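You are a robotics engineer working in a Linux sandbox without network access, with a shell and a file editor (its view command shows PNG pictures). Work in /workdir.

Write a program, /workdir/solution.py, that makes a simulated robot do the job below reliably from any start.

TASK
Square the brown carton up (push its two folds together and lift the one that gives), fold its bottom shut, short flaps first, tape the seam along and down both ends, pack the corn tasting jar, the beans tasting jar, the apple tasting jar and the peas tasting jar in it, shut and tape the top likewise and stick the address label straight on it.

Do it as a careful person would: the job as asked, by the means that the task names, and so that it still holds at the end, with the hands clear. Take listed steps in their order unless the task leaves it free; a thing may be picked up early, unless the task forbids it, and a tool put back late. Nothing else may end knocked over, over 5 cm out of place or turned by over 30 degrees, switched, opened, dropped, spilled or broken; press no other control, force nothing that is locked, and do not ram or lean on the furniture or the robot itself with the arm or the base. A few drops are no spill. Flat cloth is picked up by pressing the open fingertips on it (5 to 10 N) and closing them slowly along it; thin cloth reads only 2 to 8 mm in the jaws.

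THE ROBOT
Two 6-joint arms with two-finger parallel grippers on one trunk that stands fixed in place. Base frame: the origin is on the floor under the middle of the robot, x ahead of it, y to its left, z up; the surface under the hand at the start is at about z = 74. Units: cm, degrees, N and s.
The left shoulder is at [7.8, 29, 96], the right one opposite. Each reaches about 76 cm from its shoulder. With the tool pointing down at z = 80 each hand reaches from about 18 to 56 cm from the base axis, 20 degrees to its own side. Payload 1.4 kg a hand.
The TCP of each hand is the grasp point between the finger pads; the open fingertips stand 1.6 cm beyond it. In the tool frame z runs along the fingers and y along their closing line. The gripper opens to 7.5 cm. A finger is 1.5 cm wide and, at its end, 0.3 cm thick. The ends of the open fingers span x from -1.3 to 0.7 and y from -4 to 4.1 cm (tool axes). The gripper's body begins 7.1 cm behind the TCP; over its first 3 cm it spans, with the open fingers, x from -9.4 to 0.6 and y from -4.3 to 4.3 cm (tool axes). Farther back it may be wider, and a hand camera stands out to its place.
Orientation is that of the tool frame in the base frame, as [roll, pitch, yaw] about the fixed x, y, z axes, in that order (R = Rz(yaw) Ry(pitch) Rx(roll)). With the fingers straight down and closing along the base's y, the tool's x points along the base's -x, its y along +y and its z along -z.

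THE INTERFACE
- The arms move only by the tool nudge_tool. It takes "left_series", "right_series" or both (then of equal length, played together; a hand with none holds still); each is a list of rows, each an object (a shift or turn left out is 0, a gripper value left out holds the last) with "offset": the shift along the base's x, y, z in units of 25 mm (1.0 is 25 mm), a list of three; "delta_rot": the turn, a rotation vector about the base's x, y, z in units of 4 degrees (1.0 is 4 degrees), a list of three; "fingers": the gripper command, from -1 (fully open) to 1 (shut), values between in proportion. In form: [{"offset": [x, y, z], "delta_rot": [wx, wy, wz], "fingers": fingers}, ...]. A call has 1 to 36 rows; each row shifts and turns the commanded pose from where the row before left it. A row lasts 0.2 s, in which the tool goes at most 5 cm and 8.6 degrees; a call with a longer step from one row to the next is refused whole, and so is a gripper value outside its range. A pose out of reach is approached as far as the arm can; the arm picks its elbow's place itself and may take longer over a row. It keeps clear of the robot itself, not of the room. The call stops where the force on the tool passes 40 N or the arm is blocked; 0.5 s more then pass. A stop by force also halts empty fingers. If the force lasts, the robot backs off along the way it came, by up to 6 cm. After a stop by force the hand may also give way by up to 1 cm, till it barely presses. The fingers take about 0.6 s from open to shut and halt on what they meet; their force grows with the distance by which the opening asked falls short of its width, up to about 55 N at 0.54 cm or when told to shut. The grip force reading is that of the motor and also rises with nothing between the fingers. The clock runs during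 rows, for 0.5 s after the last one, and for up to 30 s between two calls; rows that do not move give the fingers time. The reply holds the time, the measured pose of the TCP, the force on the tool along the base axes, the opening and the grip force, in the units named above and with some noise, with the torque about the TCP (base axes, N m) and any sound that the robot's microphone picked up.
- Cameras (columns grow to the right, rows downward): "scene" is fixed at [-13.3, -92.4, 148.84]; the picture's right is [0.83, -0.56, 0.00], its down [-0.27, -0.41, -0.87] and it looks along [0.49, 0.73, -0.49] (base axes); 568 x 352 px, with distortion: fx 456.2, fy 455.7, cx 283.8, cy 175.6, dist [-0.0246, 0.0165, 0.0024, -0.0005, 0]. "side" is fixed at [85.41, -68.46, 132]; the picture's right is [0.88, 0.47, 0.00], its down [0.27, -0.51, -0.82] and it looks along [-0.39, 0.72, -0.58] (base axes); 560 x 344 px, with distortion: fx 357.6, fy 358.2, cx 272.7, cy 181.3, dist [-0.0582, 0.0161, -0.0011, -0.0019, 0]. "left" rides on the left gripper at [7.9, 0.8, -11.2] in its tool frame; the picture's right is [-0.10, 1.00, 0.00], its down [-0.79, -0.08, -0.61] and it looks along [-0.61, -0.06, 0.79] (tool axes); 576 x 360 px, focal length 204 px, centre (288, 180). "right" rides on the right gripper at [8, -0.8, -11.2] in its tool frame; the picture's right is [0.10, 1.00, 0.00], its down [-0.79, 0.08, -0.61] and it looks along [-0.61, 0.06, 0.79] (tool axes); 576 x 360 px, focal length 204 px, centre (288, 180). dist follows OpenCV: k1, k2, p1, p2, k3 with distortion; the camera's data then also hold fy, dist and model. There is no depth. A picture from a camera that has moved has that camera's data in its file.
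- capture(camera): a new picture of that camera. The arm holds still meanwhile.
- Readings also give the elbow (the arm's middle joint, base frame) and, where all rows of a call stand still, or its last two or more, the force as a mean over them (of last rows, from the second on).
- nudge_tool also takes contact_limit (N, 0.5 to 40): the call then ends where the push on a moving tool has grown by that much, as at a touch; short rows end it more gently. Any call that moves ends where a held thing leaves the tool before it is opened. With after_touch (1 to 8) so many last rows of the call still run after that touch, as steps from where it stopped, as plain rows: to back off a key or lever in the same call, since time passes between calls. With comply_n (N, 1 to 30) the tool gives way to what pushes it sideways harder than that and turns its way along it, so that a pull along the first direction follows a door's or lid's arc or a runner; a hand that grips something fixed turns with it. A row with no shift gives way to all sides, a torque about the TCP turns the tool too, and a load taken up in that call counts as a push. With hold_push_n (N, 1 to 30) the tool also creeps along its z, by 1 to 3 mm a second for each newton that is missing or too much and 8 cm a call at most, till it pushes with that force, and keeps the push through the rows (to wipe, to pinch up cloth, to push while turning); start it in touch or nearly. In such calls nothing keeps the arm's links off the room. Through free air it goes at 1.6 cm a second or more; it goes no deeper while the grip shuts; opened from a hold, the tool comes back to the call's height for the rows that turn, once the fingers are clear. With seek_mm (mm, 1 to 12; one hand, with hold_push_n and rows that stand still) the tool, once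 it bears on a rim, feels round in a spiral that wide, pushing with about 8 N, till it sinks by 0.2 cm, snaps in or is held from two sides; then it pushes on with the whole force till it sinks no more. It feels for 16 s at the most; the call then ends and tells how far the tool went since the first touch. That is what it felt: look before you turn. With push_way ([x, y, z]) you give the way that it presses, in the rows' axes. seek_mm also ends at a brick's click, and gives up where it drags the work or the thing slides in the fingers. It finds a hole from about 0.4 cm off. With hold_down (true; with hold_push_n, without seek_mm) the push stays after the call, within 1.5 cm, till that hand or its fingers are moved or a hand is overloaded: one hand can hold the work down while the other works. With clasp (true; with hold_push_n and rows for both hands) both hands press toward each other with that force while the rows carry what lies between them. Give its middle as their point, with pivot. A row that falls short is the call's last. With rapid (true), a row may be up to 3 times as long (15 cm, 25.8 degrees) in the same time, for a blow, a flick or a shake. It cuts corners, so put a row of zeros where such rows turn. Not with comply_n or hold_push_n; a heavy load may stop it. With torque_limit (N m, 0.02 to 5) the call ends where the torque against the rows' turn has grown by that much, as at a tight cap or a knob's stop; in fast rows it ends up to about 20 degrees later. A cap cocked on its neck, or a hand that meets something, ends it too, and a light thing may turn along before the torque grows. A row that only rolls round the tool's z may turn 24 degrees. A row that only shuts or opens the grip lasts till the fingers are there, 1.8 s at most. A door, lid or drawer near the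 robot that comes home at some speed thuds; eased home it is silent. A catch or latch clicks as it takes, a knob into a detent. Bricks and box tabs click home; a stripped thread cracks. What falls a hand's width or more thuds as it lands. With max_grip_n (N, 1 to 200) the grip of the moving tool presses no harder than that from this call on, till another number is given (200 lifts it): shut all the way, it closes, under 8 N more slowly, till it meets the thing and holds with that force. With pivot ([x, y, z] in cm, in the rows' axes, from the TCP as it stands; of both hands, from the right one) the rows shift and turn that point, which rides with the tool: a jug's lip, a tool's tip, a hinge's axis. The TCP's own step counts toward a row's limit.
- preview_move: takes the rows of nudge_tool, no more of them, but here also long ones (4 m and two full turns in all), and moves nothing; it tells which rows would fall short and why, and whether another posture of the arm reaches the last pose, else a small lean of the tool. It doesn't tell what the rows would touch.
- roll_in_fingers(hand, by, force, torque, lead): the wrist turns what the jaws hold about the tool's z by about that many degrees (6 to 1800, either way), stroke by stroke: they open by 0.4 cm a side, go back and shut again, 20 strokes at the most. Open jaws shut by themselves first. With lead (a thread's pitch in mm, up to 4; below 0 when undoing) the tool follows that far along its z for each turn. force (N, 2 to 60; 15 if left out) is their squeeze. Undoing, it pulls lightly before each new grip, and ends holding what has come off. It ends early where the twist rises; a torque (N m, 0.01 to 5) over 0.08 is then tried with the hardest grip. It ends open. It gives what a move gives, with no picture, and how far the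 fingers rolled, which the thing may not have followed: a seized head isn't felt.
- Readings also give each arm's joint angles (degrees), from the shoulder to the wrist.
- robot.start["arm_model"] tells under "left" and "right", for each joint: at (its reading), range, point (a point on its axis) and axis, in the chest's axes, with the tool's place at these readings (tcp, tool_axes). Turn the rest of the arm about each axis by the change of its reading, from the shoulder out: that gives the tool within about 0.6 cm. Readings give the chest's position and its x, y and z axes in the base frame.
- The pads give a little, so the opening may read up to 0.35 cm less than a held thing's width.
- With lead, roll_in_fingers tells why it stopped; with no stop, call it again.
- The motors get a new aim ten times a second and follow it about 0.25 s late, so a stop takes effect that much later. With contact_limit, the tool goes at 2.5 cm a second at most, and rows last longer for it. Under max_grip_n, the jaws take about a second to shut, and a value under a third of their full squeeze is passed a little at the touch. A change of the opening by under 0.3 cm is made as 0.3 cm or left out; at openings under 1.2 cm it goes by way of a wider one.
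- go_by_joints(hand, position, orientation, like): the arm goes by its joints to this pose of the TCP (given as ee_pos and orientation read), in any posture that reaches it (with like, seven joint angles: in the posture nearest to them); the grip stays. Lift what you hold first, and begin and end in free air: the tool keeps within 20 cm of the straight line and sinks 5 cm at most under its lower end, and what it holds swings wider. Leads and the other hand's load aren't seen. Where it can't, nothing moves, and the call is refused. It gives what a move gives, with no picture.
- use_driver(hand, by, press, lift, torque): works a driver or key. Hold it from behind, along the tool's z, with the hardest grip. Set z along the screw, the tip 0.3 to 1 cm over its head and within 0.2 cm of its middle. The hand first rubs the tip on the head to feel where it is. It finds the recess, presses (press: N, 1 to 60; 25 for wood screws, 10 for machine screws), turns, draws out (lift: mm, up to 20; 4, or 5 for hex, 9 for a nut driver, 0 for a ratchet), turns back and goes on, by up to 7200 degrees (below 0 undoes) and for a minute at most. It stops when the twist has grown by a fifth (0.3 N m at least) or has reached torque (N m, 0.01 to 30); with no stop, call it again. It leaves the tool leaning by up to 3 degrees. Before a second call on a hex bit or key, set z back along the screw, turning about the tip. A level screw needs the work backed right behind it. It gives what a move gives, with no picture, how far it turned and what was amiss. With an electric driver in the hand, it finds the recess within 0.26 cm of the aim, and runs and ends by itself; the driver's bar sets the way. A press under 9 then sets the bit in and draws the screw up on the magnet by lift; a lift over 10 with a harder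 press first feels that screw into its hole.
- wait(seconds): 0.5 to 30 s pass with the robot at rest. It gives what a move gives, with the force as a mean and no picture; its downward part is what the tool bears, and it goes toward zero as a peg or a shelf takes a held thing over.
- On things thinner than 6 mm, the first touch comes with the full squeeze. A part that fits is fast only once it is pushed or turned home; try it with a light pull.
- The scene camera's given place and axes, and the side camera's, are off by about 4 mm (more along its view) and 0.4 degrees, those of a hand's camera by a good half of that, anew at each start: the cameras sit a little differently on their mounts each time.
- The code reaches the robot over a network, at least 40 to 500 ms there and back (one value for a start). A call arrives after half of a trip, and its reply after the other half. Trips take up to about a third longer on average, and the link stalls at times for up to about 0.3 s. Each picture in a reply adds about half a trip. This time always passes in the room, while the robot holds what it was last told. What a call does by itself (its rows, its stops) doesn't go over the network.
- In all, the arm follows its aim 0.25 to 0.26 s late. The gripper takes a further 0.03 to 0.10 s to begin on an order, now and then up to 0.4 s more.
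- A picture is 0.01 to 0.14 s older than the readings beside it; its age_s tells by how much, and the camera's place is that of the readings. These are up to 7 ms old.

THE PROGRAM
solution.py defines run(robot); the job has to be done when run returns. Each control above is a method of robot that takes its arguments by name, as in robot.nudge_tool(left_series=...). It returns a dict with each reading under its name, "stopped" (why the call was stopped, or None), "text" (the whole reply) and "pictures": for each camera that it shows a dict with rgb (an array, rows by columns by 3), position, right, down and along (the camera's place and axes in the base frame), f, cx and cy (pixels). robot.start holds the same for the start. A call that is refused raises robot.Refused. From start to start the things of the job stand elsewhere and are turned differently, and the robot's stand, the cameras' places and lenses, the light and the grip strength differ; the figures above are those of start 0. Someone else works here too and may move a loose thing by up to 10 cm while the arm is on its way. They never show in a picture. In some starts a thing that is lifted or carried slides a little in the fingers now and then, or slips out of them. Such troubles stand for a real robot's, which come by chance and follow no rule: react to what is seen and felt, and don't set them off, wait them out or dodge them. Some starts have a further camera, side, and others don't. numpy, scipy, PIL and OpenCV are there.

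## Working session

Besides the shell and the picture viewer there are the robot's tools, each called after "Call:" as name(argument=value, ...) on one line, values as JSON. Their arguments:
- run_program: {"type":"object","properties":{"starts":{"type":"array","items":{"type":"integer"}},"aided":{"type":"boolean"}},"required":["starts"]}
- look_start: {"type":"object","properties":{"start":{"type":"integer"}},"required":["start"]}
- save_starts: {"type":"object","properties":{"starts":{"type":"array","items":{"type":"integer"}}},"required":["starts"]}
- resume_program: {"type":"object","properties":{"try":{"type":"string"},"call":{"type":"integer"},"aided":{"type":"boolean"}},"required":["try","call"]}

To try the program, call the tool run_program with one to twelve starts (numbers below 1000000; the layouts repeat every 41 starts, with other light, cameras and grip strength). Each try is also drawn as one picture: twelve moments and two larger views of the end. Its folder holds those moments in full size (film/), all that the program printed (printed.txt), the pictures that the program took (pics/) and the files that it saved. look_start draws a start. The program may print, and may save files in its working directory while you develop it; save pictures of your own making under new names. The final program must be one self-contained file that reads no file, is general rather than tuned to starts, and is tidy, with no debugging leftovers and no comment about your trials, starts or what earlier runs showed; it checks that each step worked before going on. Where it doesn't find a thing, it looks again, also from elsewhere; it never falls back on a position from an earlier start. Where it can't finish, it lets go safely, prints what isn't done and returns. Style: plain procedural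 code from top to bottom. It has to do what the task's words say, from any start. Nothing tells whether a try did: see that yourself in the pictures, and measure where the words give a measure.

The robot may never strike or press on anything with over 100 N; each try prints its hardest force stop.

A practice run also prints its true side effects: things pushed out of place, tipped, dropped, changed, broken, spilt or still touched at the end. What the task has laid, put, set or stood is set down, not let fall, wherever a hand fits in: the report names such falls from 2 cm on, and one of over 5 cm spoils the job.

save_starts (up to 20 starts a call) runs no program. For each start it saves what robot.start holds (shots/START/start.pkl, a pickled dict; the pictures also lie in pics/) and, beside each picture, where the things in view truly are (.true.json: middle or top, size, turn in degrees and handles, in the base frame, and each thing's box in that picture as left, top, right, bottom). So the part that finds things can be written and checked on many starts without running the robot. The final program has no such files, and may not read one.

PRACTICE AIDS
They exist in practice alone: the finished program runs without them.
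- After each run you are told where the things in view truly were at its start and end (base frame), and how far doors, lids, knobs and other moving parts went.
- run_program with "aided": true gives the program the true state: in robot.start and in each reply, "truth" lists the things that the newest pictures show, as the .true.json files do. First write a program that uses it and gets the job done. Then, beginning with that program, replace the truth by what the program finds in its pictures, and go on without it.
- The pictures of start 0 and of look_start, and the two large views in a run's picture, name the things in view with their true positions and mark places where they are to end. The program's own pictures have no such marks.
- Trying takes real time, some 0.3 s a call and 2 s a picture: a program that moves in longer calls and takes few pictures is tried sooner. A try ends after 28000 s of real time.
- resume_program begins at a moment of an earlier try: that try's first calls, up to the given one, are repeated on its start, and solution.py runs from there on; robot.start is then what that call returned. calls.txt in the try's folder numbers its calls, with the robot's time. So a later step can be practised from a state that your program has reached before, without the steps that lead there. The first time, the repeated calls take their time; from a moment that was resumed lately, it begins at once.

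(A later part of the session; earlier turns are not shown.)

```bash
cd /workdir && cat src/p2_see.py src/p3_fit.py
```

```text
# ---------------------------------------------------------------- pictures

CUBE = np.array(list(product((-1, 1), repeat=3)))


def aim_views(views):
    """Sets where each picture was truly taken from."""
    for camera, fault in FAULT.items():
        own = [v for v in views if v['camera'] == camera]
        p, R, mount = np.zeros((len(own), 3)), [np.eye(3)] * len(own), fault
        if own and camera in HANDS:
            q, give = np.array([v['joints'] for v in own]).swapaxes(0, 1)
            p, R = frames(camera, q + misreading(camera, q, fault) - give)[:2]
            p, mount = p + fault[12:15], fault[6:12]
        turn = Rotation.from_rotvec(mount[:3], degrees=True).as_matrix()
        for v, origin, axes in zip(own, p, R):
            v['at'], v['axes'] = origin + axes @ (v['mount'][0] + mount[3:]), axes @ turn @ v['mount'][1]


def project(view, points):
    d = (points - view['at']) @ view['axes']
    x, y = np.moveaxis(d[..., :2] / np.maximum(d[..., 2:], 0.3), -1, 0)
    if view['dist'].any():
        k1, k2, p1, p2, k3 = view['dist']
        r = np.minimum(x * x + y * y, 1.5)
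        s = 1 + r * (k1 + r * (k2 + r * k3))
        x, y = x * s + 2 * p1 * x * y + p2 * (r + 2 * x * x), y * s + p1 * (r + 2 * y * y) + 2 * p2 * x * y
    return np.stack([x, y], -1) * view['focus'] + view['centre']


def depth(view, points):
    return (points - view['at']) @ view['axes'][:, 2]


def sample(image, pixels):
    flat = pixels.astype(np.float32).reshape(len(pixels), -1, 2)
    return cv2.remap(image, flat, None, cv2.INTER_LINEAR).reshape(pixels.shape[:-1] + image.shape[2:])


def arm_hulls(hand):
    """Sets of points whose hulls cover the arm and what it holds."""
    p, R, _, joints = frames(hand, true_joints(hand))
    half = reading(hand, 'grip_width') / 2
    finger = np.array([(0.8, -0.2, 1.8), (0.8, 0.5, 1.8), (-1.5, -0.2, 1.8), (-1.5, 0.6, 1.8), (0.8, -0.2, -7.1),
                       (0.8, 3.1, -7.1), (-9.4, -0.2, -6.5), (-9.4, 3.1, -7.1)]) + half * Y
    parts = [finger, finger * [1, -1, 1], CUBE * [5.1, max(half + 3, 4.5), 0.6] - [4.3, 0, 7.6],
             CUBE * [5.1, 4.5, 2] - [4.3, 0, 10], CUBE * [3.6, 3.6, 4.5] - [4.4, 0, 16],
             CUBE * [5, 2.4, 2] + [5.5, 0, -11.5]]
    if hand in HELD:
        balls = HELD[hand]['balls']
        parts.append((balls[:, None, :3] + 0.8 * CUBE * balls[:, None, 3:4]).reshape(-1, 3))
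    links = [np.concatenate([a + 3.4 * CUBE, b + 3.4 * CUBE]) for a, b in zip(joints[1:4], joints[2:5])]
    return [hull + FAULT[hand][12:15] for hull in [p + part @ R.T for part in parts] + links]


def look(camera):
    """Takes a picture. Its tone holds the logarithms of brightness, of red over green and of green over blue."""
    picture = LINK['robot'].capture(camera=camera)['pictures'][camera]
    at = np.array(picture['position'], float)
    axes = Rotation.from_matrix(np.c_[picture['right'], picture['down'], picture['along']]).as_matrix()
    red, green, blue = cv2.split(np.log(cv2.GaussianBlur(picture['rgb'].astype(np.float32), (0, 0), 0.6) + 12))
    view = {'camera': camera, 'rgb': picture['rgb'], 'mount': (at, axes),
            'focus': np.array([picture['f'], picture.get('fy', picture['f'])]),
            'centre': np.array([picture['cx'], picture['cy']]) - 0.5,
            'dist': np.array(picture.get('dist', np.zeros(5)), float),
            'tone': cv2.merge([green, 3 * (red - green), 1.5 * (green - blue)]),
            'clear': np.full(red.shape, 999, np.float32)}
    if camera in HANDS:
        p, R = read_pose(camera)
        q = joints_for(camera, p, R)[0]
        view['mount'] = (at - p) @ R, R.T @ axes
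        view['joints'] = q, q + misreading(camera, q, FAULT[camera]) - true_joints(camera)
    aim_views([view])
    for hull in arm_hulls('left') + arm_hulls('right'):
        ahead = depth(view, hull)
        if ahead.min() > 0.3:
            outline = cv2.convexHull(np.clip(project(view, hull), -9000, 9000).astype(np.int32))
            covered = cv2.fillConvexPoly(np.zeros(red.shape, np.uint8), outline, 1) > 0
            view['clear'][covered] = np.minimum(view['clear'][covered], ahead.mean())
    return view


def fixed_views():
    return [look(camera) for camera in ('scene', 'side') if camera in LINK['cameras']]
# ---------------------------------------------------------------- shapes and their edges in the pictures

def pieces(corners, counts):
    """A line through the corners, cut into so many pieces a side."""
    corners = np.asarray(corners, float)
    sides = zip(corners, corners[1:], np.broadcast_to(counts, len(corners) - 1))
    points = np.concatenate([np.linspace(a, b, n, endpoint=False) for a, b, n in sides] + [corners[-1:]])
    return np.stack([points[:-1], points[1:]], 1)


def joined(shapes):
    """A shape is a pair: pieces of its edges, and the rectangles (corner, side, side) that may hide them."""
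    return tuple(np.concatenate(part) for part in zip(*shapes))


def placed(shape, origin, axes):
    return shape[0] @ axes.T + origin, shape[1] @ axes.T + np.outer(X, origin)


def ring(middle, radius, count=12):
    return pieces([middle + radius * heading(a) for a in np.linspace(0, 360, count + 1)], 1), np.zeros((0, 3, 3))


def block(middle, half):
    middle, sides = np.asarray(middle, float), np.diag(half)
    square = np.array([(1, 1, 0), (-1, 1, 0), (-1, -1, 0), (1, -1, 0), (1, 1, 0)])
    counts = [max(2, int(0.8 * half[k % 2])) for k in range(4)]
    edges = [pieces(middle + (square + s * Z) * half, counts) for s in ((1, -1) if half[2] > 0.1 else (1,))]
    if half[2] > 1.5:
        edges += [pieces(middle + np.array([c - Z, c + Z]) * half, 3) for c in square[:4]]
    faces = [[middle + s * sides[k] - sides[k - 1] - sides[k - 2], 2 * sides[k - 1], 2 * sides[k - 2]]
             for k in range(3) for s in (1, -1)]
    return np.concatenate(edges), np.array(faces)


def unblocked(eye, points, faces):
    corner, a, b = faces.swapaxes(0, 1)
    normal, ray = unit(np.cross(a, b)), points - eye
    t = dot(corner - eye, normal) / (ray @ normal.T + 1e-9)
    hit = eye + t[..., None] * ray[:, None] - corner
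    inside = np.maximum(np.abs(dot(hit, a) / dot(a, a) - 0.5), np.abs(dot(hit, b) / dot(b, b) - 0.5)) < 0.5
    return ~((t > 0) & (t < 1) & inside & (np.abs(dot(points[:, None] - corner, normal)) > 0.1)).any(1)


def profiles(view, shape, span):
    """For the edge pieces in sight: their numbers, their normals, and the picture's edge strength along these."""
    edges, faces = shape
    middles = edges.mean(1)
    pixels, ahead = project(view, middles), depth(view, middles)
    run = np.diff(project(view, edges), axis=1)[:, 0]
    inside = (pixels > 0).all(1) & (pixels < view['clear'].shape[::-1]).all(1)
    seen = np.flatnonzero(inside & (ahead > 3) & (norm(run) > 2) & unblocked(view['at'], middles, faces))
    along, length = unit(run[seen]), np.minimum(norm(run[seen]), 14)[:, None]
    normal = along[:, ::-1] * [-1, 1]
    if not len(seen):
        return seen, normal, np.zeros((0, 2 * span + 1))
    line = pixels[seen, None] + np.arange(-span - 4, span + 5)[:, None] * normal[:, None]
    strip = line[:, :, None] + np.linspace(-0.45, 0.45, 7)[:, None] * (length * along)[:, None, None]
    tone = sample(view['tone'], strip).mean(2)
    free = ~maximum_filter1d(sample(view['clear'], line) < ahead[seen, None], 9, axis=1)[:, 4:-4]
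    step = norm(tone[:, 2:] - tone[:, :-2])
    step = np.maximum(step[:, 3:-3] - 0.8 * np.minimum(step[:, :-6], step[:, 6:]) - 0.012, 0) * free
    peak = maximum_filter1d(step, 5, axis=1)
    strength = step ** 2 / (peak + 1e-6) / (peak + 0.06) * np.sqrt(length / 14)
    keep = free.mean(1) > 0.3
    return seen[keep], normal[keep], strength[keep]


def best_shift(strength, slopes, start, scale):
    """The change of the parameters, in their spreads, that lays the most pieces on edges, and the share that do."""
    rows = np.arange(len(strength), dtype=np.float32)
    blurred = {w: gaussian_filter1d(maximum_filter1d(strength, w), 0.35 * w + 0.2).astype(np.float32)
               for w in (1, 3, 5, 9)}

    def worth(width, shifts):
        columns = (shifts @ slopes.T + strength.shape[1] // 2).astype(np.float32)
        hits = cv2.remap(blurred[width], columns, np.tile(rows, (len(shifts), 1)), cv2.INTER_LINEAR)
        return hits.sum(1) - 0.5 * dot(start + shifts, start + shifts)

    found = []
    for widest in (9, 5, 3):
        mean, spread = np.zeros(len(start)), np.eye(len(start)) * scale ** 2
        for turn in range(16):
            shifts = RNG.multivariate_normal(mean, spread, 1500 if turn < 3 else 400)
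            pixels = np.sqrt(dot(slopes @ spread, slopes).mean())
            width = 1 if pixels < 1.5 or turn > 12 else min(widest, 3 if pixels < 4 else 5 if pixels < 9 else 9)
            best = shifts[np.argsort(-worth(width, shifts))[:40]]
            mean, spread = best.mean(0), 0.75 * np.cov(best.T) + 0.2 * spread
        found.append(mean)
    shift = found[np.argmax(worth(1, np.array(found)))]
    return shift, worth(3, shift[None])[0] / (len(strength) + 4)


def fit(views, model, guess, spread, scales=(1, 0.4, 0.12)):
    """The parameters near the guess that lay the model's edges on those in the pictures, and how well (0 to 1)."""
    x, steps = np.array(guess, float), np.diag(spread)[np.nonzero(spread)]
    gone = np.zeros(len(steps))
    for scale in scales:
        shape = model(x)
        middles = shape[0].mean(1)
        varied = np.array([model(x + 0.05 * step)[0].mean(1) for step in steps])
        strength, slopes = [], []
        for view in views:
            seen, normal, profile = profiles(view, shape, int(10 + 50 * scale))
            strength.append(profile)
            slopes.append(dot(project(view, varied[:, seen]) - project(view, middles[seen]), normal).T / 0.05)
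        if sum(map(len, strength)) < 8:
            return x, 0
        shift, score = best_shift(np.concatenate(strength), np.concatenate(slopes), gone, scale)
        x, gone = x + shift @ steps, gone + shift
    return x, score


# ---------------------------------------------------------------- calibration

ARM_SPREAD = [0.5, 0.5, 0.5, 2.5, 2, 2] + [0.25] * 3 + [0.2] * 3 + [0.6, 0.4, 0.4] + [0.4, 0.6]
FAULT_SPREAD = np.array(2 * ARM_SPREAD + [0.4] * 12)


def match_features(views):
    """Spots seen in two pictures: the pictures' numbers and the rays to the spot in each camera's axes."""
    sift = cv2.SIFT_create(900, contrastThreshold=0.015)
    rays, marks, pairs, paired = [], [], [], []
    for view in views:
        mask = cv2.erode((view['clear'] > 900).astype(np.uint8), np.ones((9, 9)))
        spots, mark = sift.detectAndCompute(cv2.cvtColor(view['rgb'], cv2.COLOR_RGB2GRAY), mask)
        need(len(spots) > 2, 'the %s camera shows nothing' % view['camera'])
        flat = (np.array([[s.pt] for s in spots]) - 0.25 - view['centre']) / view['focus']
        rays.append(unit(np.c_[cv2.undistortPoints(flat, np.eye(3), view['dist'])[:, 0], np.ones(len(spots))]))
        marks.append(np.sqrt(mark / mark.sum(1, keepdims=True)))
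    for a, b in combinations(range(len(views)), 2):
        unlike = 1 - marks[a] @ marks[b].T
        partner, two = unlike.argmin(1), np.partition(unlike, 1, axis=1)
        sure = (two[:, 0] < 0.55 * two[:, 1]) & (unlike.argmin(0)[partner] == np.arange(len(partner)))
        pairs += [(a, b)] * sure.sum()
        paired.append(np.stack([rays[a][sure], rays[b][partner[sure]]], 1))
    return np.array(pairs), np.concatenate(paired)


def sight_lines(views, matches):
    pairs, rays = matches
    at, axes = np.array([v['at'] for v in views]), np.array([v['axes'] for v in views])
    return at[pairs.T], np.einsum('knij,nkj->kni', axes[pairs.T], rays)


def mismatch(views, matches):
    """By how many degrees the two sight lines to each spot miss each other."""
    at, (a, b) = sight_lines(views, matches)
    base = at[1] - at[0]
    slack = np.hypot(norm(np.cross(a, np.cross(b, base))), norm(np.cross(b, np.cross(base, a))))
    return dot(base, np.cross(a, b)) / (slack + 1e-9) / DEG


def adjust(views, misfit, tolerances, x=(), spread=()):
    """Sets the faults of arms and cameras, and the parameters x, so that the misfit (degrees) is least."""
    def errors(values):
        FAULT.update(zip(FAULT, np.split(values[:46], [17, 34, 40])))
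        aim_views(views)
        return misfit(values[46:])

    values = np.concatenate([*FAULT.values(), x])
    prior, spread = np.r_[np.zeros(46), x], np.r_[FAULT_SPREAD, spread]
    for turn, tolerance in enumerate(tolerances):
        error = errors(values)
        if turn % 4 == 0:
            slopes = np.array([errors(values + 0.01 * step) - error for step in np.eye(len(values))]) / 0.01
        weighted = slopes / (2 * tolerance * (1 + (error / tolerance / 1.5) ** 2)) ** 2
        values = values - np.linalg.solve(weighted @ slopes.T + np.diag(spread ** -2.0),
                                          weighted @ error + (values - prior) / spread ** 2)
    errors(values)
    return values[46:]
```

```bash
cd /workdir && cat src/p4_find.py
```

```text
# ---------------------------------------------------------------- finding the things

# Joint angles from which the hands' cameras cover the table with the wrists turned every way.
SURVEY = {
    'left': [(5, 5, 100, 80, 80, 35), (45, 50, 55, 60, 100, 80), (75, -5, 120, 10, 120, 90),
             (60, 5, 130, 60, 125, -50), (40, 15, 130, -25, 95, -70), (5, 0, 120, 10, 55, -90),
             (70, 50, 45, 55, 110, -95), (65, 50, 50, 70, 130, -90), (45, 40, 70, 70, 120, -90),
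             (25, 30, 90, 82, 95, -50)],
    'right': [(-25, 0, 125, 50, 55, -50), (-15, 20, 70, 70, 90, -85), (15, 25, 115, 65, 130, -55),
              (35, 35, 75, 80, 130, -80), (60, 0, 95, 80, 115, -105), (60, 30, 110, -20, 125, -95),
              (40, 25, 120, -40, 125, 100), (40, 45, 70, 45, 55, 105), (45, 35, 85, 75, 70, 100),
              (-15, 15, 105, 70, 65, 95)]}
GRAIN = 0.4     # of the grids on which things are searched for


def plan_view(views, middle, reach):
    """A grid on the level round the middle, and the median tone that the views show there, less the table's."""
    axes = [np.arange(-r, r, GRAIN) for r in np.broadcast_to(reach, 2)]
    grid = middle + np.stack(np.meshgrid(*axes, 0, indexing='ij'), -1)[:, :, 0]
    layers = []
    for view in views:
        pixels, ahead = project(view, grid), depth(view, grid)
        seen = (ahead > 3) & (sample(view['clear'], pixels) > 990) & (unit(view['at'] - grid)[..., 2] > 0.4)
        layers.append(np.where(seen[..., None], sample(view['tone'], pixels) - LINK['wood'][view['camera']], 99))
    layers = np.sort(layers, axis=0)
    count = (layers < 99).sum(0, keepdims=True)
    median = sum(np.take_along_axis(layers, k // 2, 0)[0] for k in (np.maximum(count - 1, 0), count)) / 2
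    return grid, np.where(count[0] > 0, median, 0)


def learn_wood(views):
    """Notes the tone that the table has in each camera."""
    LINK['wood'] = {camera: np.zeros(3) for camera in FAULT}
    for camera in LINK['cameras']:
        tone = plan_view([v for v in views if v['camera'] == camera], np.array([50, -10, TABLE]), (18, 50))[1]
        tone = tone[tone.any(-1)]
        redness = np.argsort(tone[:, 1])
        LINK['wood'][camera] = np.median(tone[redness[len(tone) // 2:]], axis=0)


def within(u, v, half_u, half_v):
    return (np.abs(u) < half_u) & (np.abs(v) < half_v)


def carton_shape(shear, flaps):
    """The carton about its middle, its long side along x; the flaps' folds are given for +z, then for -z."""
    a, b = 9.5 * X, 6.75 * heading(shear)
    corners, edges, faces = [a - b, a + b, b - a, -a - b, a - b], [], []
    for k, (p, q) in enumerate(zip(corners, corners[1:])):
        along, half, count = unit(q - p), HINGE[k % 2], 5 + 2 * (k % 2)
        out = np.cross(along, Z)
        faces.append([p + 0.175 * out - half * Z, q - p, 2 * half * Z])
        edges += [pieces([c + 0.35 * out - half * Z, c + 0.35 * out + half * Z], 3) for c in (p, q)]
        for up, fold in ((Z, flaps[k] * DEG), (-Z, flaps[k + 4] * DEG)):
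            reach, skin = FLAP * (np.cos(fold) * up - np.sin(fold) * out), 0.175 * (np.cos(fold) * out + np.sin(fold) * up)
            ends = np.array([p + 0.15 * along, q - 0.15 * along]) + 0.175 * out + half * up
            rim = np.array([ends[0], ends[0] + reach, ends[1] + reach, ends[1]])
            faces.append([ends[0], ends[1] - ends[0], reach])
            edges += [pieces(rim + skin, [3, count, 3]), pieces(rim - skin, [3, count, 3]), pieces(ends + skin, count)]
    return np.concatenate(edges), np.array(faces)


Kind = namedtuple('Kind', 'height sign pattern reach yaws shape boxes')
KINDS = {
    'flat carton': Kind(
        75.0, lambda light, red, yellow: np.interp(red, [-0.9, -0.45, -0.1], [0, 1, -0.5]) * (light > -0.4),
        lambda u, v: (within(u, v, 16.4, 11.2), within(u, v, 18.4, 13.2)), 23, range(-160, 20, 4),
        placed(carton_shape(2, np.zeros(8)), 74.585 * Z, spin(X, 90)), [((0, 0, 74.6), (16.5, 11.4, 0.6))]),
    'board': Kind(
        74.8, lambda light, red, yellow: np.clip(-red, 0.4, 0.9) * (light > -0.6),
        lambda u, v: (within(u, v, 9, 8.5), within(u, v, 11, 10.5)), 16, range(0, 180, 5),
        block((0, 0, 74.4), (9, 8.5, 0.4)), [((0, 0, 74.4), (9, 8.5, 0.4))]),
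    'jar': Kind(
        81.0, lambda light, red, yellow: 0.5 * np.clip(light, -0.2, 1) - yellow,
        lambda u, v: (np.hypot(u, v) < 1.8, np.abs(np.hypot(u, v) - 2.5) < 0.4), 4, [0],
        joined([ring(81 * Z, 1.75), ring(81 * Z, 2.15), ring(80.8 * Z, 2.5)]), [((0, 0, 77.5), (2.5, 2.5, 3.5))]),
    'label': Kind(
        81.5, lambda light, red, yellow: light,
        lambda u, v: (within(u, v, 5, 3), within(u - 3, v, 5.5, 5.8)), 11, range(-60, 61, 5),
        joined([block((0, 0, 81.5), (5, 3, 0.01)), block((3.55, 0, 77.6), (5.5, 6, 3.6))]),
        [((3.3, 0, 77.7), (5.9, 6, 3.75))]),
    'gun': Kind(
        78.8, lambda light, red, yellow: np.clip(red - yellow, 0.3, 1.3),
        lambda u, v: ((np.hypot(u - 3.9, v - 1) < 3.5) | within(u + 9, v + 1.9, 5.5, 1),
                      (np.hypot(u - 3.9, v - 1) < 6.5) | within(u + 9, v + 1.9, 8, 4)), 19, range(-60, 61, 4),
        joined([ring((3.7, 0.9, 79.2), 3.82), ring((3.7, 0.9, 79.2), 5.53), block((-8.8, -1.85, 76.3), (6.45, 1, 2))]),
        [((3.9, 1, 76.9), (5.3, 5.3, 2.9)), ((11, -3, 76.9), (4.4, 3.3, 2.9)), ((-8, -1.9, 76), (7.4, 1.3, 2.2))]),
    'corner': Kind(
        TABLE, lambda light, red, yellow: np.clip(red, -0.6, 0),
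        lambda u, v: (within(u - 20, v + 2, 20, 2) | within(u - 2, v + 30, 2, 30),
                      within(u - 18, v, 22, 4) | within(u, v + 28, 4, 32)), 61, range(-14, 15, 2),
        (pieces([(40, 0, TABLE), (0, 0, TABLE), (0, -100, TABLE)], [8, 25]), np.zeros((0, 3, 3))), []),
}


def footing(place):
    """Where a jar's shape begins: lower if it stands off the board."""
    return level(place, -0.8 * ('board' in SOLID and distance(level(place, 74.4), SOLID['board']) > 0))


def shape_at(kind, place):
    return placed(KINDS[kind].shape, footing(place) if kind == 'jar' else level(place, 0), spin(Z, place[2]))


def search(views, kind, middle, reach, taken=()):
    """Roughly where (x, y, yaw) near the middle the sign of this kind of thing stands out most in its pattern."""
    height, sign, pattern, size, yaws = KINDS[kind][:5]
    grid, tone = plan_view(views, level(middle, height), np.add(reach, size))
    values, rim = sign(*np.moveaxis(tone, -1, 0)).astype(np.float32), int(size / GRAIN)
    cells = grid[:2 * rim + 1, :2 * rim + 1] - grid[rim, rim]
    places = grid[rim:-rim, rim:-rim, :2].reshape(-1, 2)
    barred = sum(norm(places - place[:2]) < 4 for place in taken)
    found = []
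    for yaw in yaws:
        inside, around = pattern(cells @ heading(yaw), cells @ heading(yaw + 90))
        around = around & ~inside
        weights = (inside / inside.sum() - around / around.sum()).astype(np.float32)
        match = cv2.matchTemplate(values, weights, cv2.TM_CCORR).ravel() - 9 * barred
        found.append((match.max(), *places[match.argmax()], yaw))
    return np.array(max(found)[1:])


def settle(views, kind, place):
    """Exactly where it lies, and how well its edges agree."""
    spread = [0.6, 0.6, 0 if kind == 'jar' else 3]
    turns = (0, 180) if kind == 'flat carton' else (0,)
    place, score = max((fit(views, lambda x: shape_at(kind, x), place + turn * Z, spread, (1, 0.3)) for turn in turns),
                       key=lambda result: result[1])
    points = shape_at(kind, place)[0].mean(1)
    framed = np.any([(sample(v['clear'], project(v, points)) > 0) & (depth(v, points) > 3) for v in views], axis=0)
    return place, score * min(1, framed.mean() / 0.75) ** 2


def locate(views, kind, middle, reach, taken=(), tries=3):
    """The best fitting of the likeliest few places, and its score."""
    taken, found = list(taken), []
    for _ in range(tries):
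        taken.append(search(views, kind, middle, reach, taken))
        found.append(settle(views, kind, taken[-1]))
        if found[-1][1] > 0.36:
            break
    return max(found, key=lambda result: result[1])


def calibrate(views, matches, things):
    """Refines the faults by the edges of things (kind, place) whose sizes and heights are known."""
    def middles(x):
        return np.concatenate([shape_at(kind, place)[0].mean(1) for (kind, _), place in zip(things, x.reshape(-1, 3))])

    def misfit(x):
        points = middles(x)
        off = [(dot(project(v, points[seen]), normal) - found) / v['focus'][0] / DEG for v, seen, normal, found in marks]
        return np.concatenate([mismatch(views, matches)] + off)

    x = np.concatenate([place for _, place in things])
    for span, tolerances in ((8, (0.8, 0.5, 0.3, 0.3)), (4, (0.3, 0.2, 0.15, 0.15)), (3, (0.15, 0.12, 0.12, 0.12))):
        shape = joined([shape_at(kind, place) for (kind, _), place in zip(things, x.reshape(-1, 3))])
        marks, offsets = [], np.arange(-span, span + 1)
        for view in views:
            seen, normal, strength = profiles(view, shape, span)
            peak = offsets[np.argmax(strength * np.exp(-(offsets / span) ** 2), axis=1)]
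            strength = strength * (np.abs(offsets - peak[:, None]) < 2) + 1e-9
            found = dot(project(view, shape[0][seen].mean(1)), normal) + strength @ offsets / strength.sum(1)
            sharp = strength.max(1) > 0.2
            marks.append((view, seen[sharp], normal[sharp], found[sharp]))
        x = adjust(views, misfit, tolerances, x, [1, 1, 3] * len(things))
    return x.reshape(-1, 3)


def placard_box(views, matches):
    """The leaning placard at the back of the table, from the spots on it that two pictures show."""
    at, (a, b) = sight_lines(views, matches)
    across = np.cross(b, np.cross(a, b))
    spots = at[0] + a * (dot(at[1] - at[0], across) / (dot(a, across) + 1e-9))[:, None] - TABLE * Z
    sure = (np.abs(mismatch(views, matches)) < 0.15) & (norm(across) > 0.15)
    spots = spots[sure & (np.abs(spots - [80, -20, 17]) < [32, 45, 11]).all(1)]
    need(len(spots) > 10, 'the back of the table is not seen')
    found = []
    for yaw in range(-45, 46):
        local = spots @ spin(Z, yaw) @ spin(Y, 31)
        close = np.exp(-((local[:, :1] - local[:, 0]) / 0.6) ** 2)
        found.append((close.sum(1).max(), yaw, local[close[close.sum(1).argmax()] > 0.2]))
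    _, yaw, local = max(found)
    axes, (low, high) = spin(Z, yaw) @ spin(Y, 31), np.percentile(local[:, 1], [2, 98])
    plane = np.median(local[:, 0])
    middle = [plane + 3, (low + high) / 2, plane * np.tan(31 * DEG) + 15]
    return box(axes @ middle + TABLE * Z, [3, max(22.5, 41 - (high - low) / 2), 16], axes)


def survey():
    SOLID['table'] = [box([60, 0, TABLE - 10], [60, 120, 10])]
    SOLID['wall'] = [box([50, 48, 100], [80, 10, 60])]
    SOLID['unknown'] = [box([60, 0, 78], [60, 120, 5]), box([80, 0, 90], [22, 120, 18])]
    views = []
    park('right')
    for hand in HANDS:
        for q in SURVEY[hand]:
            travel(hand, way_at(hand, np.array(q, float), WIDE))
            views.append(look(hand))
        park(hand)
    del SOLID['unknown']
    return views + fixed_views()


def kind_of(name):
    return 'jar' if name in JARS else name


def note(name, place):
    axes = spin(Z, place[2])
    PLACE[name] = np.array(place, float)
    SOLID[name] = [box(level(place, 0) + axes @ middle, half, axes) for middle, half in KINDS[kind_of(name)].boxes]


def name_jars(views, places):
    """The places in the order of JARS: peas are greenest, beans reddest, and corn is yellower than apple."""
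    tones = [plan_view(views, level(place, TABLE + 2.5), 1.4)[1].mean((0, 1)) for place in places]
    peas, *rest, beans = sorted(range(4), key=lambda k: tones[k][1])
    apple, corn = sorted(rest, key=lambda k: tones[k][2])
    return [places[k] for k in (corn, beans, apple, peas)]


def find_things(views):
    matches = match_features(views)
    adjust(views, lambda _: mismatch(views, matches), (3, 3, 2, 1.5, 1, 0.7, 0.5, 0.35, 0.25, 0.2) + (0.15,) * 5)
    learn_wood(views)
    things = []
    for kind, middle, reach in (('corner', (23, 54), 20), ('flat carton', (43, -18), 24), ('label', (54, 12), 22),
                                ('gun', (45, -48), 19), ('board', (37, 16), (16, 22))):
        place, score = locate(views, kind, middle, reach)
        need(score > 0.25 or kind in ('corner', 'board'), 'the %s is not found' % kind)
        things.append((kind, place))
    board, jars = things[-1][1], []
    for _ in JARS:
        place, score = locate(views, 'jar', board, 15, jars, tries=6)
        need(score > 0.2, 'a jar is not found')
        jars.append(place)
    corner, *places = calibrate(views, matches, things + [('jar', place) for place in name_jars(views, jars)])
    for name, place in zip(('flat carton', 'label', 'gun', 'board') + JARS, places):
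        note(name, place)
    PLACE['corner'], axes = corner, spin(Z, corner[2])
    SOLID['wall'] = [box(level(corner, 100) + 9 * axes[:, 1], [100, 10, 60], axes)]
    SOLID['placard'] = [placard_box(views, matches)]


def on_table(points):
    """How far the points lie behind the table's front edge."""
    return (points - level(PLACE['corner'], 0)) @ heading(PLACE['corner'][2])


def glance(hand, target, far=28, turn=0):
    """A picture of the target from the hand's camera, from a place so far off and turned round it."""
    ahead, now = bearing(target - SHOULDER[hand]) + turn, AIM[hand]

    def plan(side, slope, roll):
        R = tool(ahead + side, 72 - slope, roll)
        return [way(target - R @ ([7.9, 0, -11.2] + far * spin(Y, -22) @ Z), R, now.gap if hand in HELD else WIDE)]

    def cost(side, slope, roll):
        return (abs(side) + abs(slope - 55) + abs(roll) / 2) / 100

    best, _ = choose(hand, plan, product((-40, -20, 0, 20, 40), (30, 42, 55, 68), (-40, 0, 40)), solids(), cost,
                     enough=3, other=[AIM[OTHER[hand]]])
    travel(hand, plan(*best)[0])
    return look(hand)


def look_again(name, hand):
    """Finds a thing anew, first from where the hand is, and returns how far it has moved."""
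    kind, before = kind_of(name), PLACE[name]
    taken = [PLACE[jar] for jar in JARS if jar != name and jar in PLACE and kind == 'jar']
    views = [look(hand)] + (fixed_views() if kind == 'flat carton' else [])
    for turn in (0, 35, -35, None):
        place, score = settle(views, kind, before)
        if score < 0.36:
            place, score = locate(views, kind, before, 13, taken)
        if score > (0.34 if turn == 0 else 0.28):
            note(name, place)
            return norm((place - before) * [1, 1, 0.2])
        need(turn is not None, 'the %s is lost from sight' % kind)
        views = [glance(hand, level(before, KINDS[kind].height), 32, turn)] + (fixed_views() if turn == 0 else views)


def approach(hand, plan, moved):
    """Goes to the first waypoint of the plan till a look from there shows its thing unmoved; returns the plan."""
    for _ in range(4):
        travel(hand, plan()[0])
        if moved() < 1.5:
            ways = plan()
            travel(hand, ways[0])
            return ways
    need(False, 'a thing does not stay where it is')


# How the carton may stand: its tilt, the height of its middle and the fold of the flaps at its other end.
STANCES = {'lying': (spin(X, 90), 81.1, 0), 'on legs': (np.eye(3), 85.35, 0),
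           'on end': (spin(Y, -90), 83.85, 90), 'upright': (np.eye(3), 78.7, 90)}


def carton_frame(state=None, stance=None):
    """The carton's middle and axes; x runs along its long side, z out of the end that is being worked on."""
    state, stance = CARTON['state'] if state is None else state, stance or CARTON['stance']
    tilt, height, _ = STANCES[stance]
    sunk = 6.75 * (1 - np.sin(state[3] * DEG)) * (stance == 'lying')
    return level(state, height - sunk), spin(Z, state[2]) @ tilt


def carton_model(state):
    return placed(carton_shape(state[3], np.r_[state[4:], [STANCES[CARTON['stance']][2]] * 4]), *carton_frame(state))


def carton_boxes(state):
    return [box(corner + (a + b) / 2, [norm(a) / 2, norm(b) / 2, 0.2], unit(np.array([a, b, np.cross(a, b)])).T)
            for corner, a, b in carton_model(np.asarray(state, float))[1]]


def note_carton(state, stance=None):
    CARTON.update(state=np.array(state, float), stance=stance or CARTON['stance'])
    SOLID['carton'] = carton_boxes(CARTON['state'])


def see_carton(hand, loose=1.0, folds=6, views=None):
    """Measures the carton, which may be loose cm and its folds so many degrees off; returns how far it has moved."""
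    before = CARTON['state']
    spread = np.r_[loose, loose, 4 * loose, 2 + 2 * loose, np.broadcast_to(folds, 4)]
    views = views or [glance(hand, carton_frame()[0])] + fixed_views()
    for turn in (40, -40, None):
        state, score = fit(views, carton_model, before, spread)
        if score < 0.38:
            starts = [before + np.r_[r * heading(a), np.zeros(5)] for r in (4, 9) for a in range(0, 360, 360 // (r + 2))]
            rough = [fit(views, carton_model, start, np.r_[2, 2, 10, 3, spread[4:] / 2], (1, 0.3)) for start in starts]
            other = fit(views, carton_model, max(rough, key=lambda result: result[1])[0], spread)
            state, score = other if other[1] > score else (state, score)
        if score > 0.34:
            note_carton(state)
            return norm(state[:2] - before[:2]) + abs(state[2] - before[2]) / 6
        need(hand and turn, 'the carton is not as it should be')
        views = views + [glance(hand, carton_frame()[0], 32, turn)]


def connect(robot):
    LINK.update(robot=robot, now=robot.start, cameras=list(robot.start['pictures']))
    for hand in HANDS:
        take_as_aim(hand)
```

```bash
cd /workdir && cat src/p5_square.py src/p6_fold.py
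```

```text
# ---------------------------------------------------------------- squaring the carton and standing it up

def outline(place, half_x, half_y):
    """Points round a rectangle on the table."""
    corners = np.array([(1, 1, 0), (-1, 1, 0), (-1, -1, 0), (1, -1, 0), (1, 1, 0)]) * [half_x, half_y, 0]
    return level(place, TABLE + 0.5) + pieces(corners, 10)[:, 0] @ spin(Z, place[2]).T


def others():
    return solids('table', 'flat carton', 'carton')


PUSHER = {'left': (0.2, -0.3, 1.6), 'right': (0.2, -2, 1.6)}      # the fingertips that push on the folds


def squaring_way(hand, place, angle, force, tilt, lean, height=0.3):
    """The hand at its fold of the flat carton, pushing so hard, while the short walls stand at this angle.

    Once the walls are nearly upright, the right hand's other finger presses on the top, and that holds the carton.
    """
    ex, s = heading(place[2]), SIDE[hand]
    diagonal = (19 + 13.5 * np.cos(angle * DEG)) * ex + 13.5 * np.sin(angle * DEG) * Z
    crease = level(place, TABLE + 0.35) - np.interp(angle, [58, 88], [16.25, 12.25]) * ex
    lean = np.interp(angle, [65, 94], [lean, {'left': 35, 'right': 10}[hand]])
    if hand == 'left':
        gap, crease = 0, crease + (height + np.interp(angle, [40, 50, 60], [-0.35, 0.4, 1.2])) * Z
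        push, at = force * dot(unit(diagonal), ex) * ex - np.interp(angle, [40, 50], [4, 0]) * Z, crease
    else:
        gap, crease = 4, crease + diagonal + np.interp(angle, [30, 70, 94], [height - 0.82, 0, -0.3]) * Z
        on_top = np.interp(angle, [84, 94], [0, 1])
        press = np.interp(angle, [98, 108, 120, 135], [15, 10, 6, 5]) * Z + np.interp(angle, [96, 110], [5, 2]) * ex
        push, at = (on_top - 1) * force * unit(diagonal) - on_top * press, crease - 4 * on_top * ex
    R = spin(ex, tilt) @ tool(place[2] + 90 + 90 * s, lean, -90 * s)
    return way(crease + 0.02 * level(push, 0) - R @ PUSHER[hand], R, gap, push, at)


def squaring_plan(place):
    """How each hand is to be held for squaring the carton at this place, and the room that this leaves."""
    grips, least = {}, 9
    for hand, angles, leans in (('left', [9, 65, 95], (33, 27)), ('right', [9, 50, 70, 95, 136], (25,))):
        def plan(*grip):
            at = squaring_way(hand, place, 2, 0, *grip)
            return ([shifted(at, (0.6 + up / 5) * SIDE[hand] * heading(place[2]) + up * Z) for up in (8, 5, 0)]
                    + [squaring_way(hand, place, angle, 22 if angle < 20 else 6, *grip) for angle in angles])

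        grips[hand], spare = choose(hand, plan, product((-24, -12, 0, 12, 24), leans), others(),
                                    lambda tilt, lean: abs(tilt) / 40 - lean / 40)
        least = min(least, spare)
    return grips, min(least, standing_plan(np.r_[place - 4.5 * heading(place[2]), 90], 'lying')[1])


def standing_ways(state, stance, tilt, facing, half_turn, pitch, nearer):
    """The right hand's way to the uppermost flap, on till the carton hangs from it, down at the work place, and off."""
    if stance == 'lying':
        turn, hinge, deep, after = 0, 6.93 * heading(state[3]) + HINGE[1] * Z, 16, 'on legs'
    else:
        turn, hinge, deep, after = -90, 9.68 * Y + HINGE[0] * Z, 8.9, 'upright'
    origin, axes = carton_frame(state, stance)
    axes, place = axes @ spin(Z, turn), standing_place(after)

    def grip(origin, axes, bend=0, gap=0):
        return way(origin + axes @ (hinge + 3 * Z), axes @ spin(X, -bend) @ spin(Y, tilt) * [facing, -facing, -1], gap)

    at = grip(origin, axes, pitch, WIDE)
    ways = [shifted(at, -7.5 * at.R[:, 2]), shifted(at, 0.6 * Z), shifted(at, 2.8 * Z - 1.5 * axes[:, 2], 1.2 + pitch / 35)]
    for raised in np.linspace(pitch, 78, 4):
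        height = TABLE + 1.2 + (deep - hinge[2]) * np.sin(raised * DEG) + hinge[1] * np.cos(raised * DEG)
        ways.append(grip(level(origin + (place - origin) * nearer * raised / 78, height), axes @ spin(X, -raised)))
    down = grip(level(place, STANCES[after][1]), spin(Z, place[2] + turn + half_turn))
    return ways + [shifted(down, 2.5 * Z), down, shifted(down, 6 * Z - 3 * heading(place[2]), 4)]


def standing_plan(state, stance):
    options = product((-24, -12, 0, 12, 24), (1, -1), (0, 180), (20, 35), (0.4, 1))
    grip, spare = choose('right', lambda *grip: standing_ways(state, stance, *grip), options, others(),
                         lambda tilt, facing, half_turn, pitch, nearer: (abs(tilt) + pitch) / 60)
    return standing_ways(state, stance, *grip), spare


def squaring_place(gain):
    """The nearest place with room to square the carton; it is worth moving only for this gain in room."""
    now = PLACE['flat carton']
    places = np.array([now] + list(product(range(30, 48, 2), range(-32, -3, 2), range(-125, -44, 10))))
    best = -99, now
    for place in places[np.argsort(norm((places - now) * [1, 1, 0.25]))]:
        swept = distance(np.array([outline(p, 17.2, 11.4) for p in np.linspace(now, place, 9)]), others()).min(1)
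        spare = min(swept.min() + max(0, 1 - swept[0]), on_table(outline(place, 16.5, 4.5)).min() + 2)
        if spare > best[0]:
            spare = min(spare + 0.3, squaring_plan(place)[1]) + gain * (place == now).all()
            best = max(best, (spare, place), key=lambda result: result[0])
        if best[0] > 1.2:
            break
    return best[1]


def sliding_ways(goal):
    """For each hand, its way to draw the flat carton to the goal with the fingertips pressed on it."""
    now, ways = PLACE['flat carton'], {}
    for hand, spots in (('left', (-14, -9)), ('right', (4, 9, 13))):
        def plan(along, across, twist, lean, roll):
            tips = [level(place, TABLE + 0.9) + spin(Z, place[2]) @ [along, across, 0] for place in np.linspace(now, goal, 5)]
            R = tool(bearing(tips[2] - SHOULDER[hand]) + twist, lean, roll)
            drawn = [way(tip - 1.6 * R[:, 2], R, 0, -7 * Z + 2.3 * unit(tip - last)) for last, tip in zip(tips[:1] + tips, tips)]
            return [shifted(drawn[0], up * Z) for up in (6, 0.7)] + drawn + [shifted(drawn[-1], up * Z) for up in (0.7, 6)]

        options = product(spots, (-8, -3, 2), (-25, 0, 25), (0, 20, 40, 55), (-50, 0, 50))
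        grip, _ = choose(hand, plan, options, others(), other=ways.get('left'),
                         cost=lambda along, across, twist, lean, roll: (abs(across) - abs(along)) / 30 + (lean + abs(roll)) / 200)
        ways[hand] = plan(*grip)
    return ways


def slide_flat(goal):
    ways = sliding_ways(goal)
    for hand in HANDS:
        park(hand)
    for hand in HANDS:
        travel(hand, ways[hand][0])
    if look_again('flat carton', 'right') < 1.5:
        travel('right', ways['right'][0])
        for part, step in ((slice(1, 2), 2), (slice(2, -1), 0.8), (slice(-1, None), 2)):
            move({hand: ways[hand][part] for hand in HANDS}, step=step)
        note('flat carton', goal)
        look_again('flat carton', 'right')


def raise_walls(place, grips, height):
    """Pushes the folds together and lifts the right one; False, with the hands off again, if it does not give.

    It only gives to a push along the line between its creases, so both fingertips first feel for the table.
    """
    def both(angles, forces):
        move({hand: [squaring_way(hand, place, *push, *grips[hand], wanted[hand]) for push in zip(angles, forces)]
              for hand in HANDS}, step=0.7, turn=2.5)
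        return norm(fingertip('right') - fingertip('left'))

    def fingertip(hand):
        return here(hand).p + here(hand).R @ PUSHER[hand]

    def hands_at(heights, push=0):
        move({hand: [way(w.p + heights[hand] * Z, w.R, w.gap, -push * Z)] for hand, w in beside.items()}, step=0.3)
        return {hand: np.clip(fingertip(hand)[2] - TABLE, -0.9, 1.6) for hand in HANDS}

    ex = heading(place[2])
    beside = {hand: shifted(squaring_way(hand, place, 2, 0, *grips[hand], 0), off * ex)
              for hand, off in (('left', -0.6), ('right', 0.8))}
    move({hand: [shifted(w, 1.3 * Z)] for hand, w in beside.items()}, step=1.5)
    table = hands_at(hands_at({'left': 0, 'right': 0}, 5), 2.5)
    wanted = {'left': table['left'] - 0.3, 'right': table['right'] + height}
    wanted['right'] += 0.7 * (wanted['right'] - hands_at(wanted)['right'])
    hands_at(wanted)
    go('right', shifted(AIM['right'], -1.6 * ex), step=0.4)
    place = place + dot(fingertip('left') - level(place, 0) + 16.25 * ex, ex) * ex
    span = both([2, 2], [8, 9])
    if (abs(span - 32.5) > 1.6 or abs(both([9, 9], [22, 22]) - span) > 1.6
            or abs(both([16, 28, 40], [22, 14, 8]) - span + 1.9) > 1.3):
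        both([2], [1])
        move({hand: [shifted(AIM[hand], 1.5 * Z), shifted(w, 6 * Z)] for hand, w in beside.items()}, step=1.5)
        return False
    both(range(43, 96, 4), [6] * 14)
    note_carton(np.r_[place - 2.8 * ex, 91, np.zeros(4)], 'lying')
    PLACE['flat carton'] = place
    del SOLID['flat carton']
    return True


def overbend(place, grip):
    """Bends the corners well past square and holds them there, since they spring back."""
    ex = heading(place[2])
    go('left', shifted(AIM['left'], -0.7 * ex + Z), shifted(AIM['left'], -2.2 * ex + 8 * Z), step=2)
    park('left')
    bent = [squaring_way('right', place, angle, 0, *grip) for angle in range(97, 137, 3)]
    go('right', *bent, step=0.8, turn=2.5)
    pause(15)
    eased = [way(w.p, w.R, w.gap, -7 * Z) for w in bent[::-1]]
    go('right', *eased, shifted(bent[0], 2 * ex + 0.5 * Z), shifted(bent[0], 4 * ex + 5 * Z), step=0.8, turn=2.5)
    note_carton(np.r_[place - 4.5 * ex, 90, np.zeros(4)])


def square_up():
    PLACE['work'] = work_place()
    heights = [0.6, 0.45, 0.75, 0.6, 0.3, 0.9]
    for gain in [0.5] + [1.2] * 11:
        goal = squaring_place(gain)
        if (goal != PLACE['flat carton']).any():
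            slide_flat(goal)
            continue
        grips, _ = squaring_plan(goal)
        ready = {hand: shifted(squaring_way(hand, goal, 2, 0, *grips[hand]), 1.6 * SIDE[hand] * heading(goal[2]) + 5 * Z)
                 for hand in ('right', 'left')}
        for hand in ready:
            travel(hand, ready[hand])
        if look_again('flat carton', 'right') < 0.7:
            travel('right', ready['right'])
            if raise_walls(PLACE['flat carton'], grips, heights.pop(0)):
                overbend(PLACE['flat carton'], grips['right'])
                see_carton('right', loose=2.5, folds=3)
                need(CARTON['state'][3] > 70, 'the carton does not stay square')
                return
            need(heights, 'the carton does not open')
    need(False, 'there is no room to square the carton')


def taping_place(work, stance):
    """The work place, turned as the right wrist needs it for taping and packing."""
    azimuth = bearing(work - SHOULDER['right'])
    return level(SHOULDER['right'] + 42 * heading(azimuth), azimuth - (21 if stance == 'on legs' else 13.5))


def work_place():
    """Where the carton is to stand, as (x, y, yaw): within the right hand's reach, and as near the left as it can."""
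    for azimuth in range(30, 0, -1):
        place = level(SHOULDER['right'] + 41 * heading(azimuth), -30)
        turned = outline(taping_place(place, 'upright'), 9.9, 8.1)
        if distance(outline(place, 9.9, 7.1), others()).min() > 3 and distance(turned, others()).min() > 1.5:
            break
    return place + max(0, 1 - on_table(outline(place, 9.9, 7.1)).min()) * X


def standing_place(stance):
    return PLACE['work'] if stance == 'on legs' else taping_place(PLACE['work'], stance)


def stand_up(stance):
    """Takes the carton by its uppermost flap and stands it at the work place with that end up."""
    for _ in range(3):
        ways = approach('right', lambda: standing_plan(CARTON['state'], CARTON['stance'])[0],
                        lambda: see_carton('right', 0.7, 3, [look('right')] + fixed_views()))
        go('right', ways[1], step=1.5)
        set_jaws('right', ways[2].gap)
        go('right', ways[2], step=1)
        if set_jaws('right', 0, 6, max_grip_n=25) > 0.12:
            break
        go('right', ways[1], ways[0])
    else:
        need(False, 'the carton\'s flap is not gripped')
    go('right', *ways[3:-3], step=1.2, turn=5)
    above, down, clear = ways[-3:]
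    note_carton(np.r_[standing_place(stance), CARTON['state'][3:]], stance)
    hold('right', down, 0.7, carton_frame()[0], carton_model(CARTON['state'])[0][::5, 0], 0.3)
    travel('right', above, without=['carton'], step=2, turn=5)
    go('right', shifted(down, 0.6 * Z), step=0.6)
    del HELD['right']
    set_jaws('right', 4, max_grip_n=200)
    go('right', clear, step=1.5)
    see_carton('right', loose=2, folds=8)
    draw_carton(standing_place(stance))


def draw_carton(goal):
    """Draws the open carton to the goal (x, y, yaw) by its right flap, unless it is there."""
    def plan():
        def ways(lean):
            places, z = np.linspace(CARTON['state'][:3], goal, 5), carton_frame()[0][2] + HINGE[1] + 3
            drawn = [way(level(place, z) - 6.93 * heading(place[2] + 90), tool(place[2], lean), 0) for place in places]
            return [shifted(drawn[0], 7 * Z, 4), shifted(drawn[0], gap=4)] + drawn + [shifted(drawn[-1], 7 * Z, 3)]

        return ways(*choose('right', ways, product(range(0, 46, 5)), others(), lambda lean: lean / 30)[0])

    for _ in range(4):
        if (np.abs(CARTON['state'][:3] - goal) < [2, 2, 5]).all():
            return
        _, at, *drawn, clear = approach('right', plan, see_from_here)
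        go('right', at, step=1.5)
        set_jaws('right', 0, 6, max_grip_n=40)
        go('right', *drawn, step=0.7, turn=3)
        set_jaws('right', 3, max_grip_n=200)
        go('right', clear, step=1.5)
        note_carton(np.r_[goal, CARTON['state'][3:]])
        see_carton('right', 1.2)
    need(False, 'the carton does not go where it is drawn')
# ---------------------------------------------------------------- folding the flaps

FINGERTIP = np.array([0.2, 0, 1.6])
FAR, LEFT, NEAR, RIGHT = range(4)


def folded(flap, angle):
    state = CARTON['state'].copy()
    state[4 + flap] = angle
    return state


def flap_spot(flap, angle, out_from_hinge, aside=0):
    """A spot on the outside of the flap at this angle, the flap's normal, and the force that folds it there."""
    corner, along, reach = carton_model(folded(flap, angle))[1][3 * flap + 1]
    out = unit(np.cross(along, reach))
    spot = corner + along / 2 + aside * unit(along) + out_from_hinge * unit(reach) + 0.2 * out
    return spot, out, -np.interp(angle, [0, 12, 90], [0, 1.5, 1.6]) * norm(along) / max(out_from_hinge, 1) * out


def pushing_ways(hand, flap, last, levers, other):
    """The hand's way down to the flap, on with it to the last angle, and off.

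    Spread fingers keep the carton from turning or racking; a hand that cannot reach so pushes with shut ones.
    """
    def plan(swing, lean, skew, roll=None):
        last_pose, ways = tool(inward, lean) if roll is None else tool(ahead + skew, lean, roll - skew), []
        for (spot, out, force), R in zip(spots, spin(heading(inward + 90), np.linspace(swing, 0, 9)) @ last_pose):
            R, gap = (spin(out, skew) @ R, 4.5) if roll is None else (R, 0)
            ways.append(way(spot - R @ FINGERTIP, R, gap, force, spot))
        before = shifted(ways[0], -1.8 * heading(inward))
        return [shifted(before, 1.5 * Z), before] + ways + [shifted(ways[-1], 2 * Z - last / 22 * heading(inward))]

    def cost(swing, lean, skew, roll=None):
        return (abs(lean - 56) + abs(skew) + swing / 3 if roll is None else lean + 30) / 60

    angles = np.linspace(CARTON['state'][4 + flap], last, 9)
    spots = [flap_spot(flap, angle, np.interp(angle, [50, 84], levers)) for angle in angles]
    inward, ahead = CARTON['state'][2] + 180 + 90 * flap, bearing(spots[0][0] - SHOULDER[hand])
    carton = [carton_boxes(folded(flap, angle)) for angle in np.r_[angles[0], angles[0], np.maximum(angles, last / 4), last]]
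    options = list(product((0, 15, 30), range(42, 71, 4), range(-45, 46, 9)))
    if flap == LEFT:
        options += product([0], range(12, 53, 8), range(-30, 91, 20), range(-90, 91, 20))
    return plan(*choose(hand, plan, options, others(), cost, near=carton, other=other[:1] * 10 + other[-1:] * 2)[0])


def straddling_way(angle, lever, aside=0):
    """The open right hand, its fingers in line with the carton and the far one on the outside of the far flap."""
    (spot, _, force), left = flap_spot(FAR, angle, lever, aside), CARTON['state'][2] + 90
    for R in spin(heading(left), np.arange(0, -44, -3)) @ tool(left, 16):
        w = way(spot - R @ (FINGERTIP - 3.85 * Y), R, WIDE, force, spot)
        if commanded('right', shifted(w, 1.5 * Z + 1.5 * heading(left - 90)))[2] > 3:
            break
    return w


def see_from_here(folds=6):
    return see_carton(None, 0.7, folds, [look(camera) for camera in HANDS] + fixed_views())


def push_backed(hand, ways, at):
    """The hand goes through the waypoints while the other one meets their level push at that point."""
    still = AIM[OTHER[hand]]
    backing = [still._replace(push=still.push + way(*still[:2], 0, -0.85 * level(w.push, 0), at).push) for w in ways]
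    move({hand: ways, OTHER[hand]: backing}, step=0.6, turn=3)


def fold_short_flaps():
    """Each hand backs the carton while the other folds a flap; in the end the right one holds both down."""
    ahead = heading(CARTON['state'][2])
    far = [straddling_way(angle, 5.7) for angle in np.linspace(CARTON['state'][4 + FAR], 97, 9)]
    backing = pushing_ways('left', NEAR, 0, (0.8, 0.8), far)
    travel('left', backing[0])
    go('left', *backing[1:3], step=1)
    travel('right', shifted(far[0], 1.3 * ahead + 2 * Z))
    go('right', shifted(far[0], 1.3 * ahead), step=1)
    push_backed('right', far, backing[2].p)
    go('right', *[shifted(w, 0.5 * Z) for w in far[:3:-1]], shifted(far[1], 2.5 * ahead), step=1)
    note_carton(folded(FAR, 50))
    go('left', backing[0], step=1)
    see_from_here([10, 3, 3, 3])
    backing = straddling_way(0, -0.3)
    near = pushing_ways('left', NEAR, 84, (5.8, 3), [backing, straddling_way(94, 5.7, -3.3)])
    go('right', shifted(backing, 1.3 * ahead), backing, step=1)
    travel('left', near[0])
    push_backed('left', near[1:-1], backing.p)
    far = [straddling_way(angle, 5.7, -3.3) for angle in (30, 50, 65, 80, 94)]
    go('right', shifted(backing, ahead), shifted(straddling_way(10, 6), ahead), shifted(far[0], Z), step=1.5)
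    go('right', *[shifted(w) for w in far[1:-1]], way(*far[-1][:2], WIDE, -6.5 * Z), step=0.6, turn=3)
    go('left', shifted(near[-2], Z), near[-1], step=0.8)
    note_carton(np.r_[CARTON['state'][:4], 92, CARTON['state'][5], 92, CARTON['state'][7]])


def pinching_ways():
    """The left hand's way to the near corner of the left flap, round with it till it traps the short flaps, and off."""
    def plan(lean, aside):
        ways = []
        for angle in np.linspace(CARTON['state'][4 + LEFT], 48, 5):
            (spot, out, _), R = flap_spot(LEFT, angle, 4.6, aside), spin(heading(yaw), angle) @ tool(yaw, lean)
            ways.append(way(spot - 0.2 * out, R, 0, -1.5 * Z))
        before, after = (shifted(w, -6 * w.R[:, 2], 3) for w in (ways[0], ways[-1]))
        return [before, shifted(ways[0], gap=3)] + ways + [after]

    yaw = CARTON['state'][2]
    return plan(*choose('left', plan, product(range(45, 96, 5), (6, 7.8)), others(), other=[AIM['right']])[0])


def push_shut(hand, flap):
    ways = approach(hand, lambda: pushing_ways(hand, flap, 90, (5.8, 4.3), [AIM[OTHER[hand]]]), see_from_here)
    push_backed(hand, ways[1:-1] + [way(*ways[-2][:2], ways[-2].gap, -14 * Z)], flap_spot(LEFT, 0, 0)[0])
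    note_carton(folded(flap, 90))
    return ways


def fold_long_flaps():
    pinch = approach('left', pinching_ways, see_from_here)
    go('left', pinch[1], step=1.2)
    need(set_jaws('left', 0, 6, max_grip_n=40) > 0.12, 'a long flap is not gripped')
    go('left', *pinch[2:-1], step=0.6, turn=4)
    note_carton(folded(LEFT, 47))
    go('right', shifted(AIM['right'], -9 * AIM['right'].R[:, 2]), step=1.5)
    ways = {'right': push_shut('right', RIGHT)}
    set_jaws('left', 3, max_grip_n=200)
    go('left', pinch[-1], step=1.2)
    note_carton(folded(LEFT, 26))
    ways['left'] = push_shut('left', LEFT)
    pause(10)
    move({hand: [shifted(ways[hand][k], Z) for k in (-2, -5, 1)] for hand in HANDS}, step=1)
    note_carton(np.r_[CARTON['state'][:4], 85, 55, 85, 55])
    park('left')
    see_carton('right', 0.7, [3, 10, 3, 10])
```

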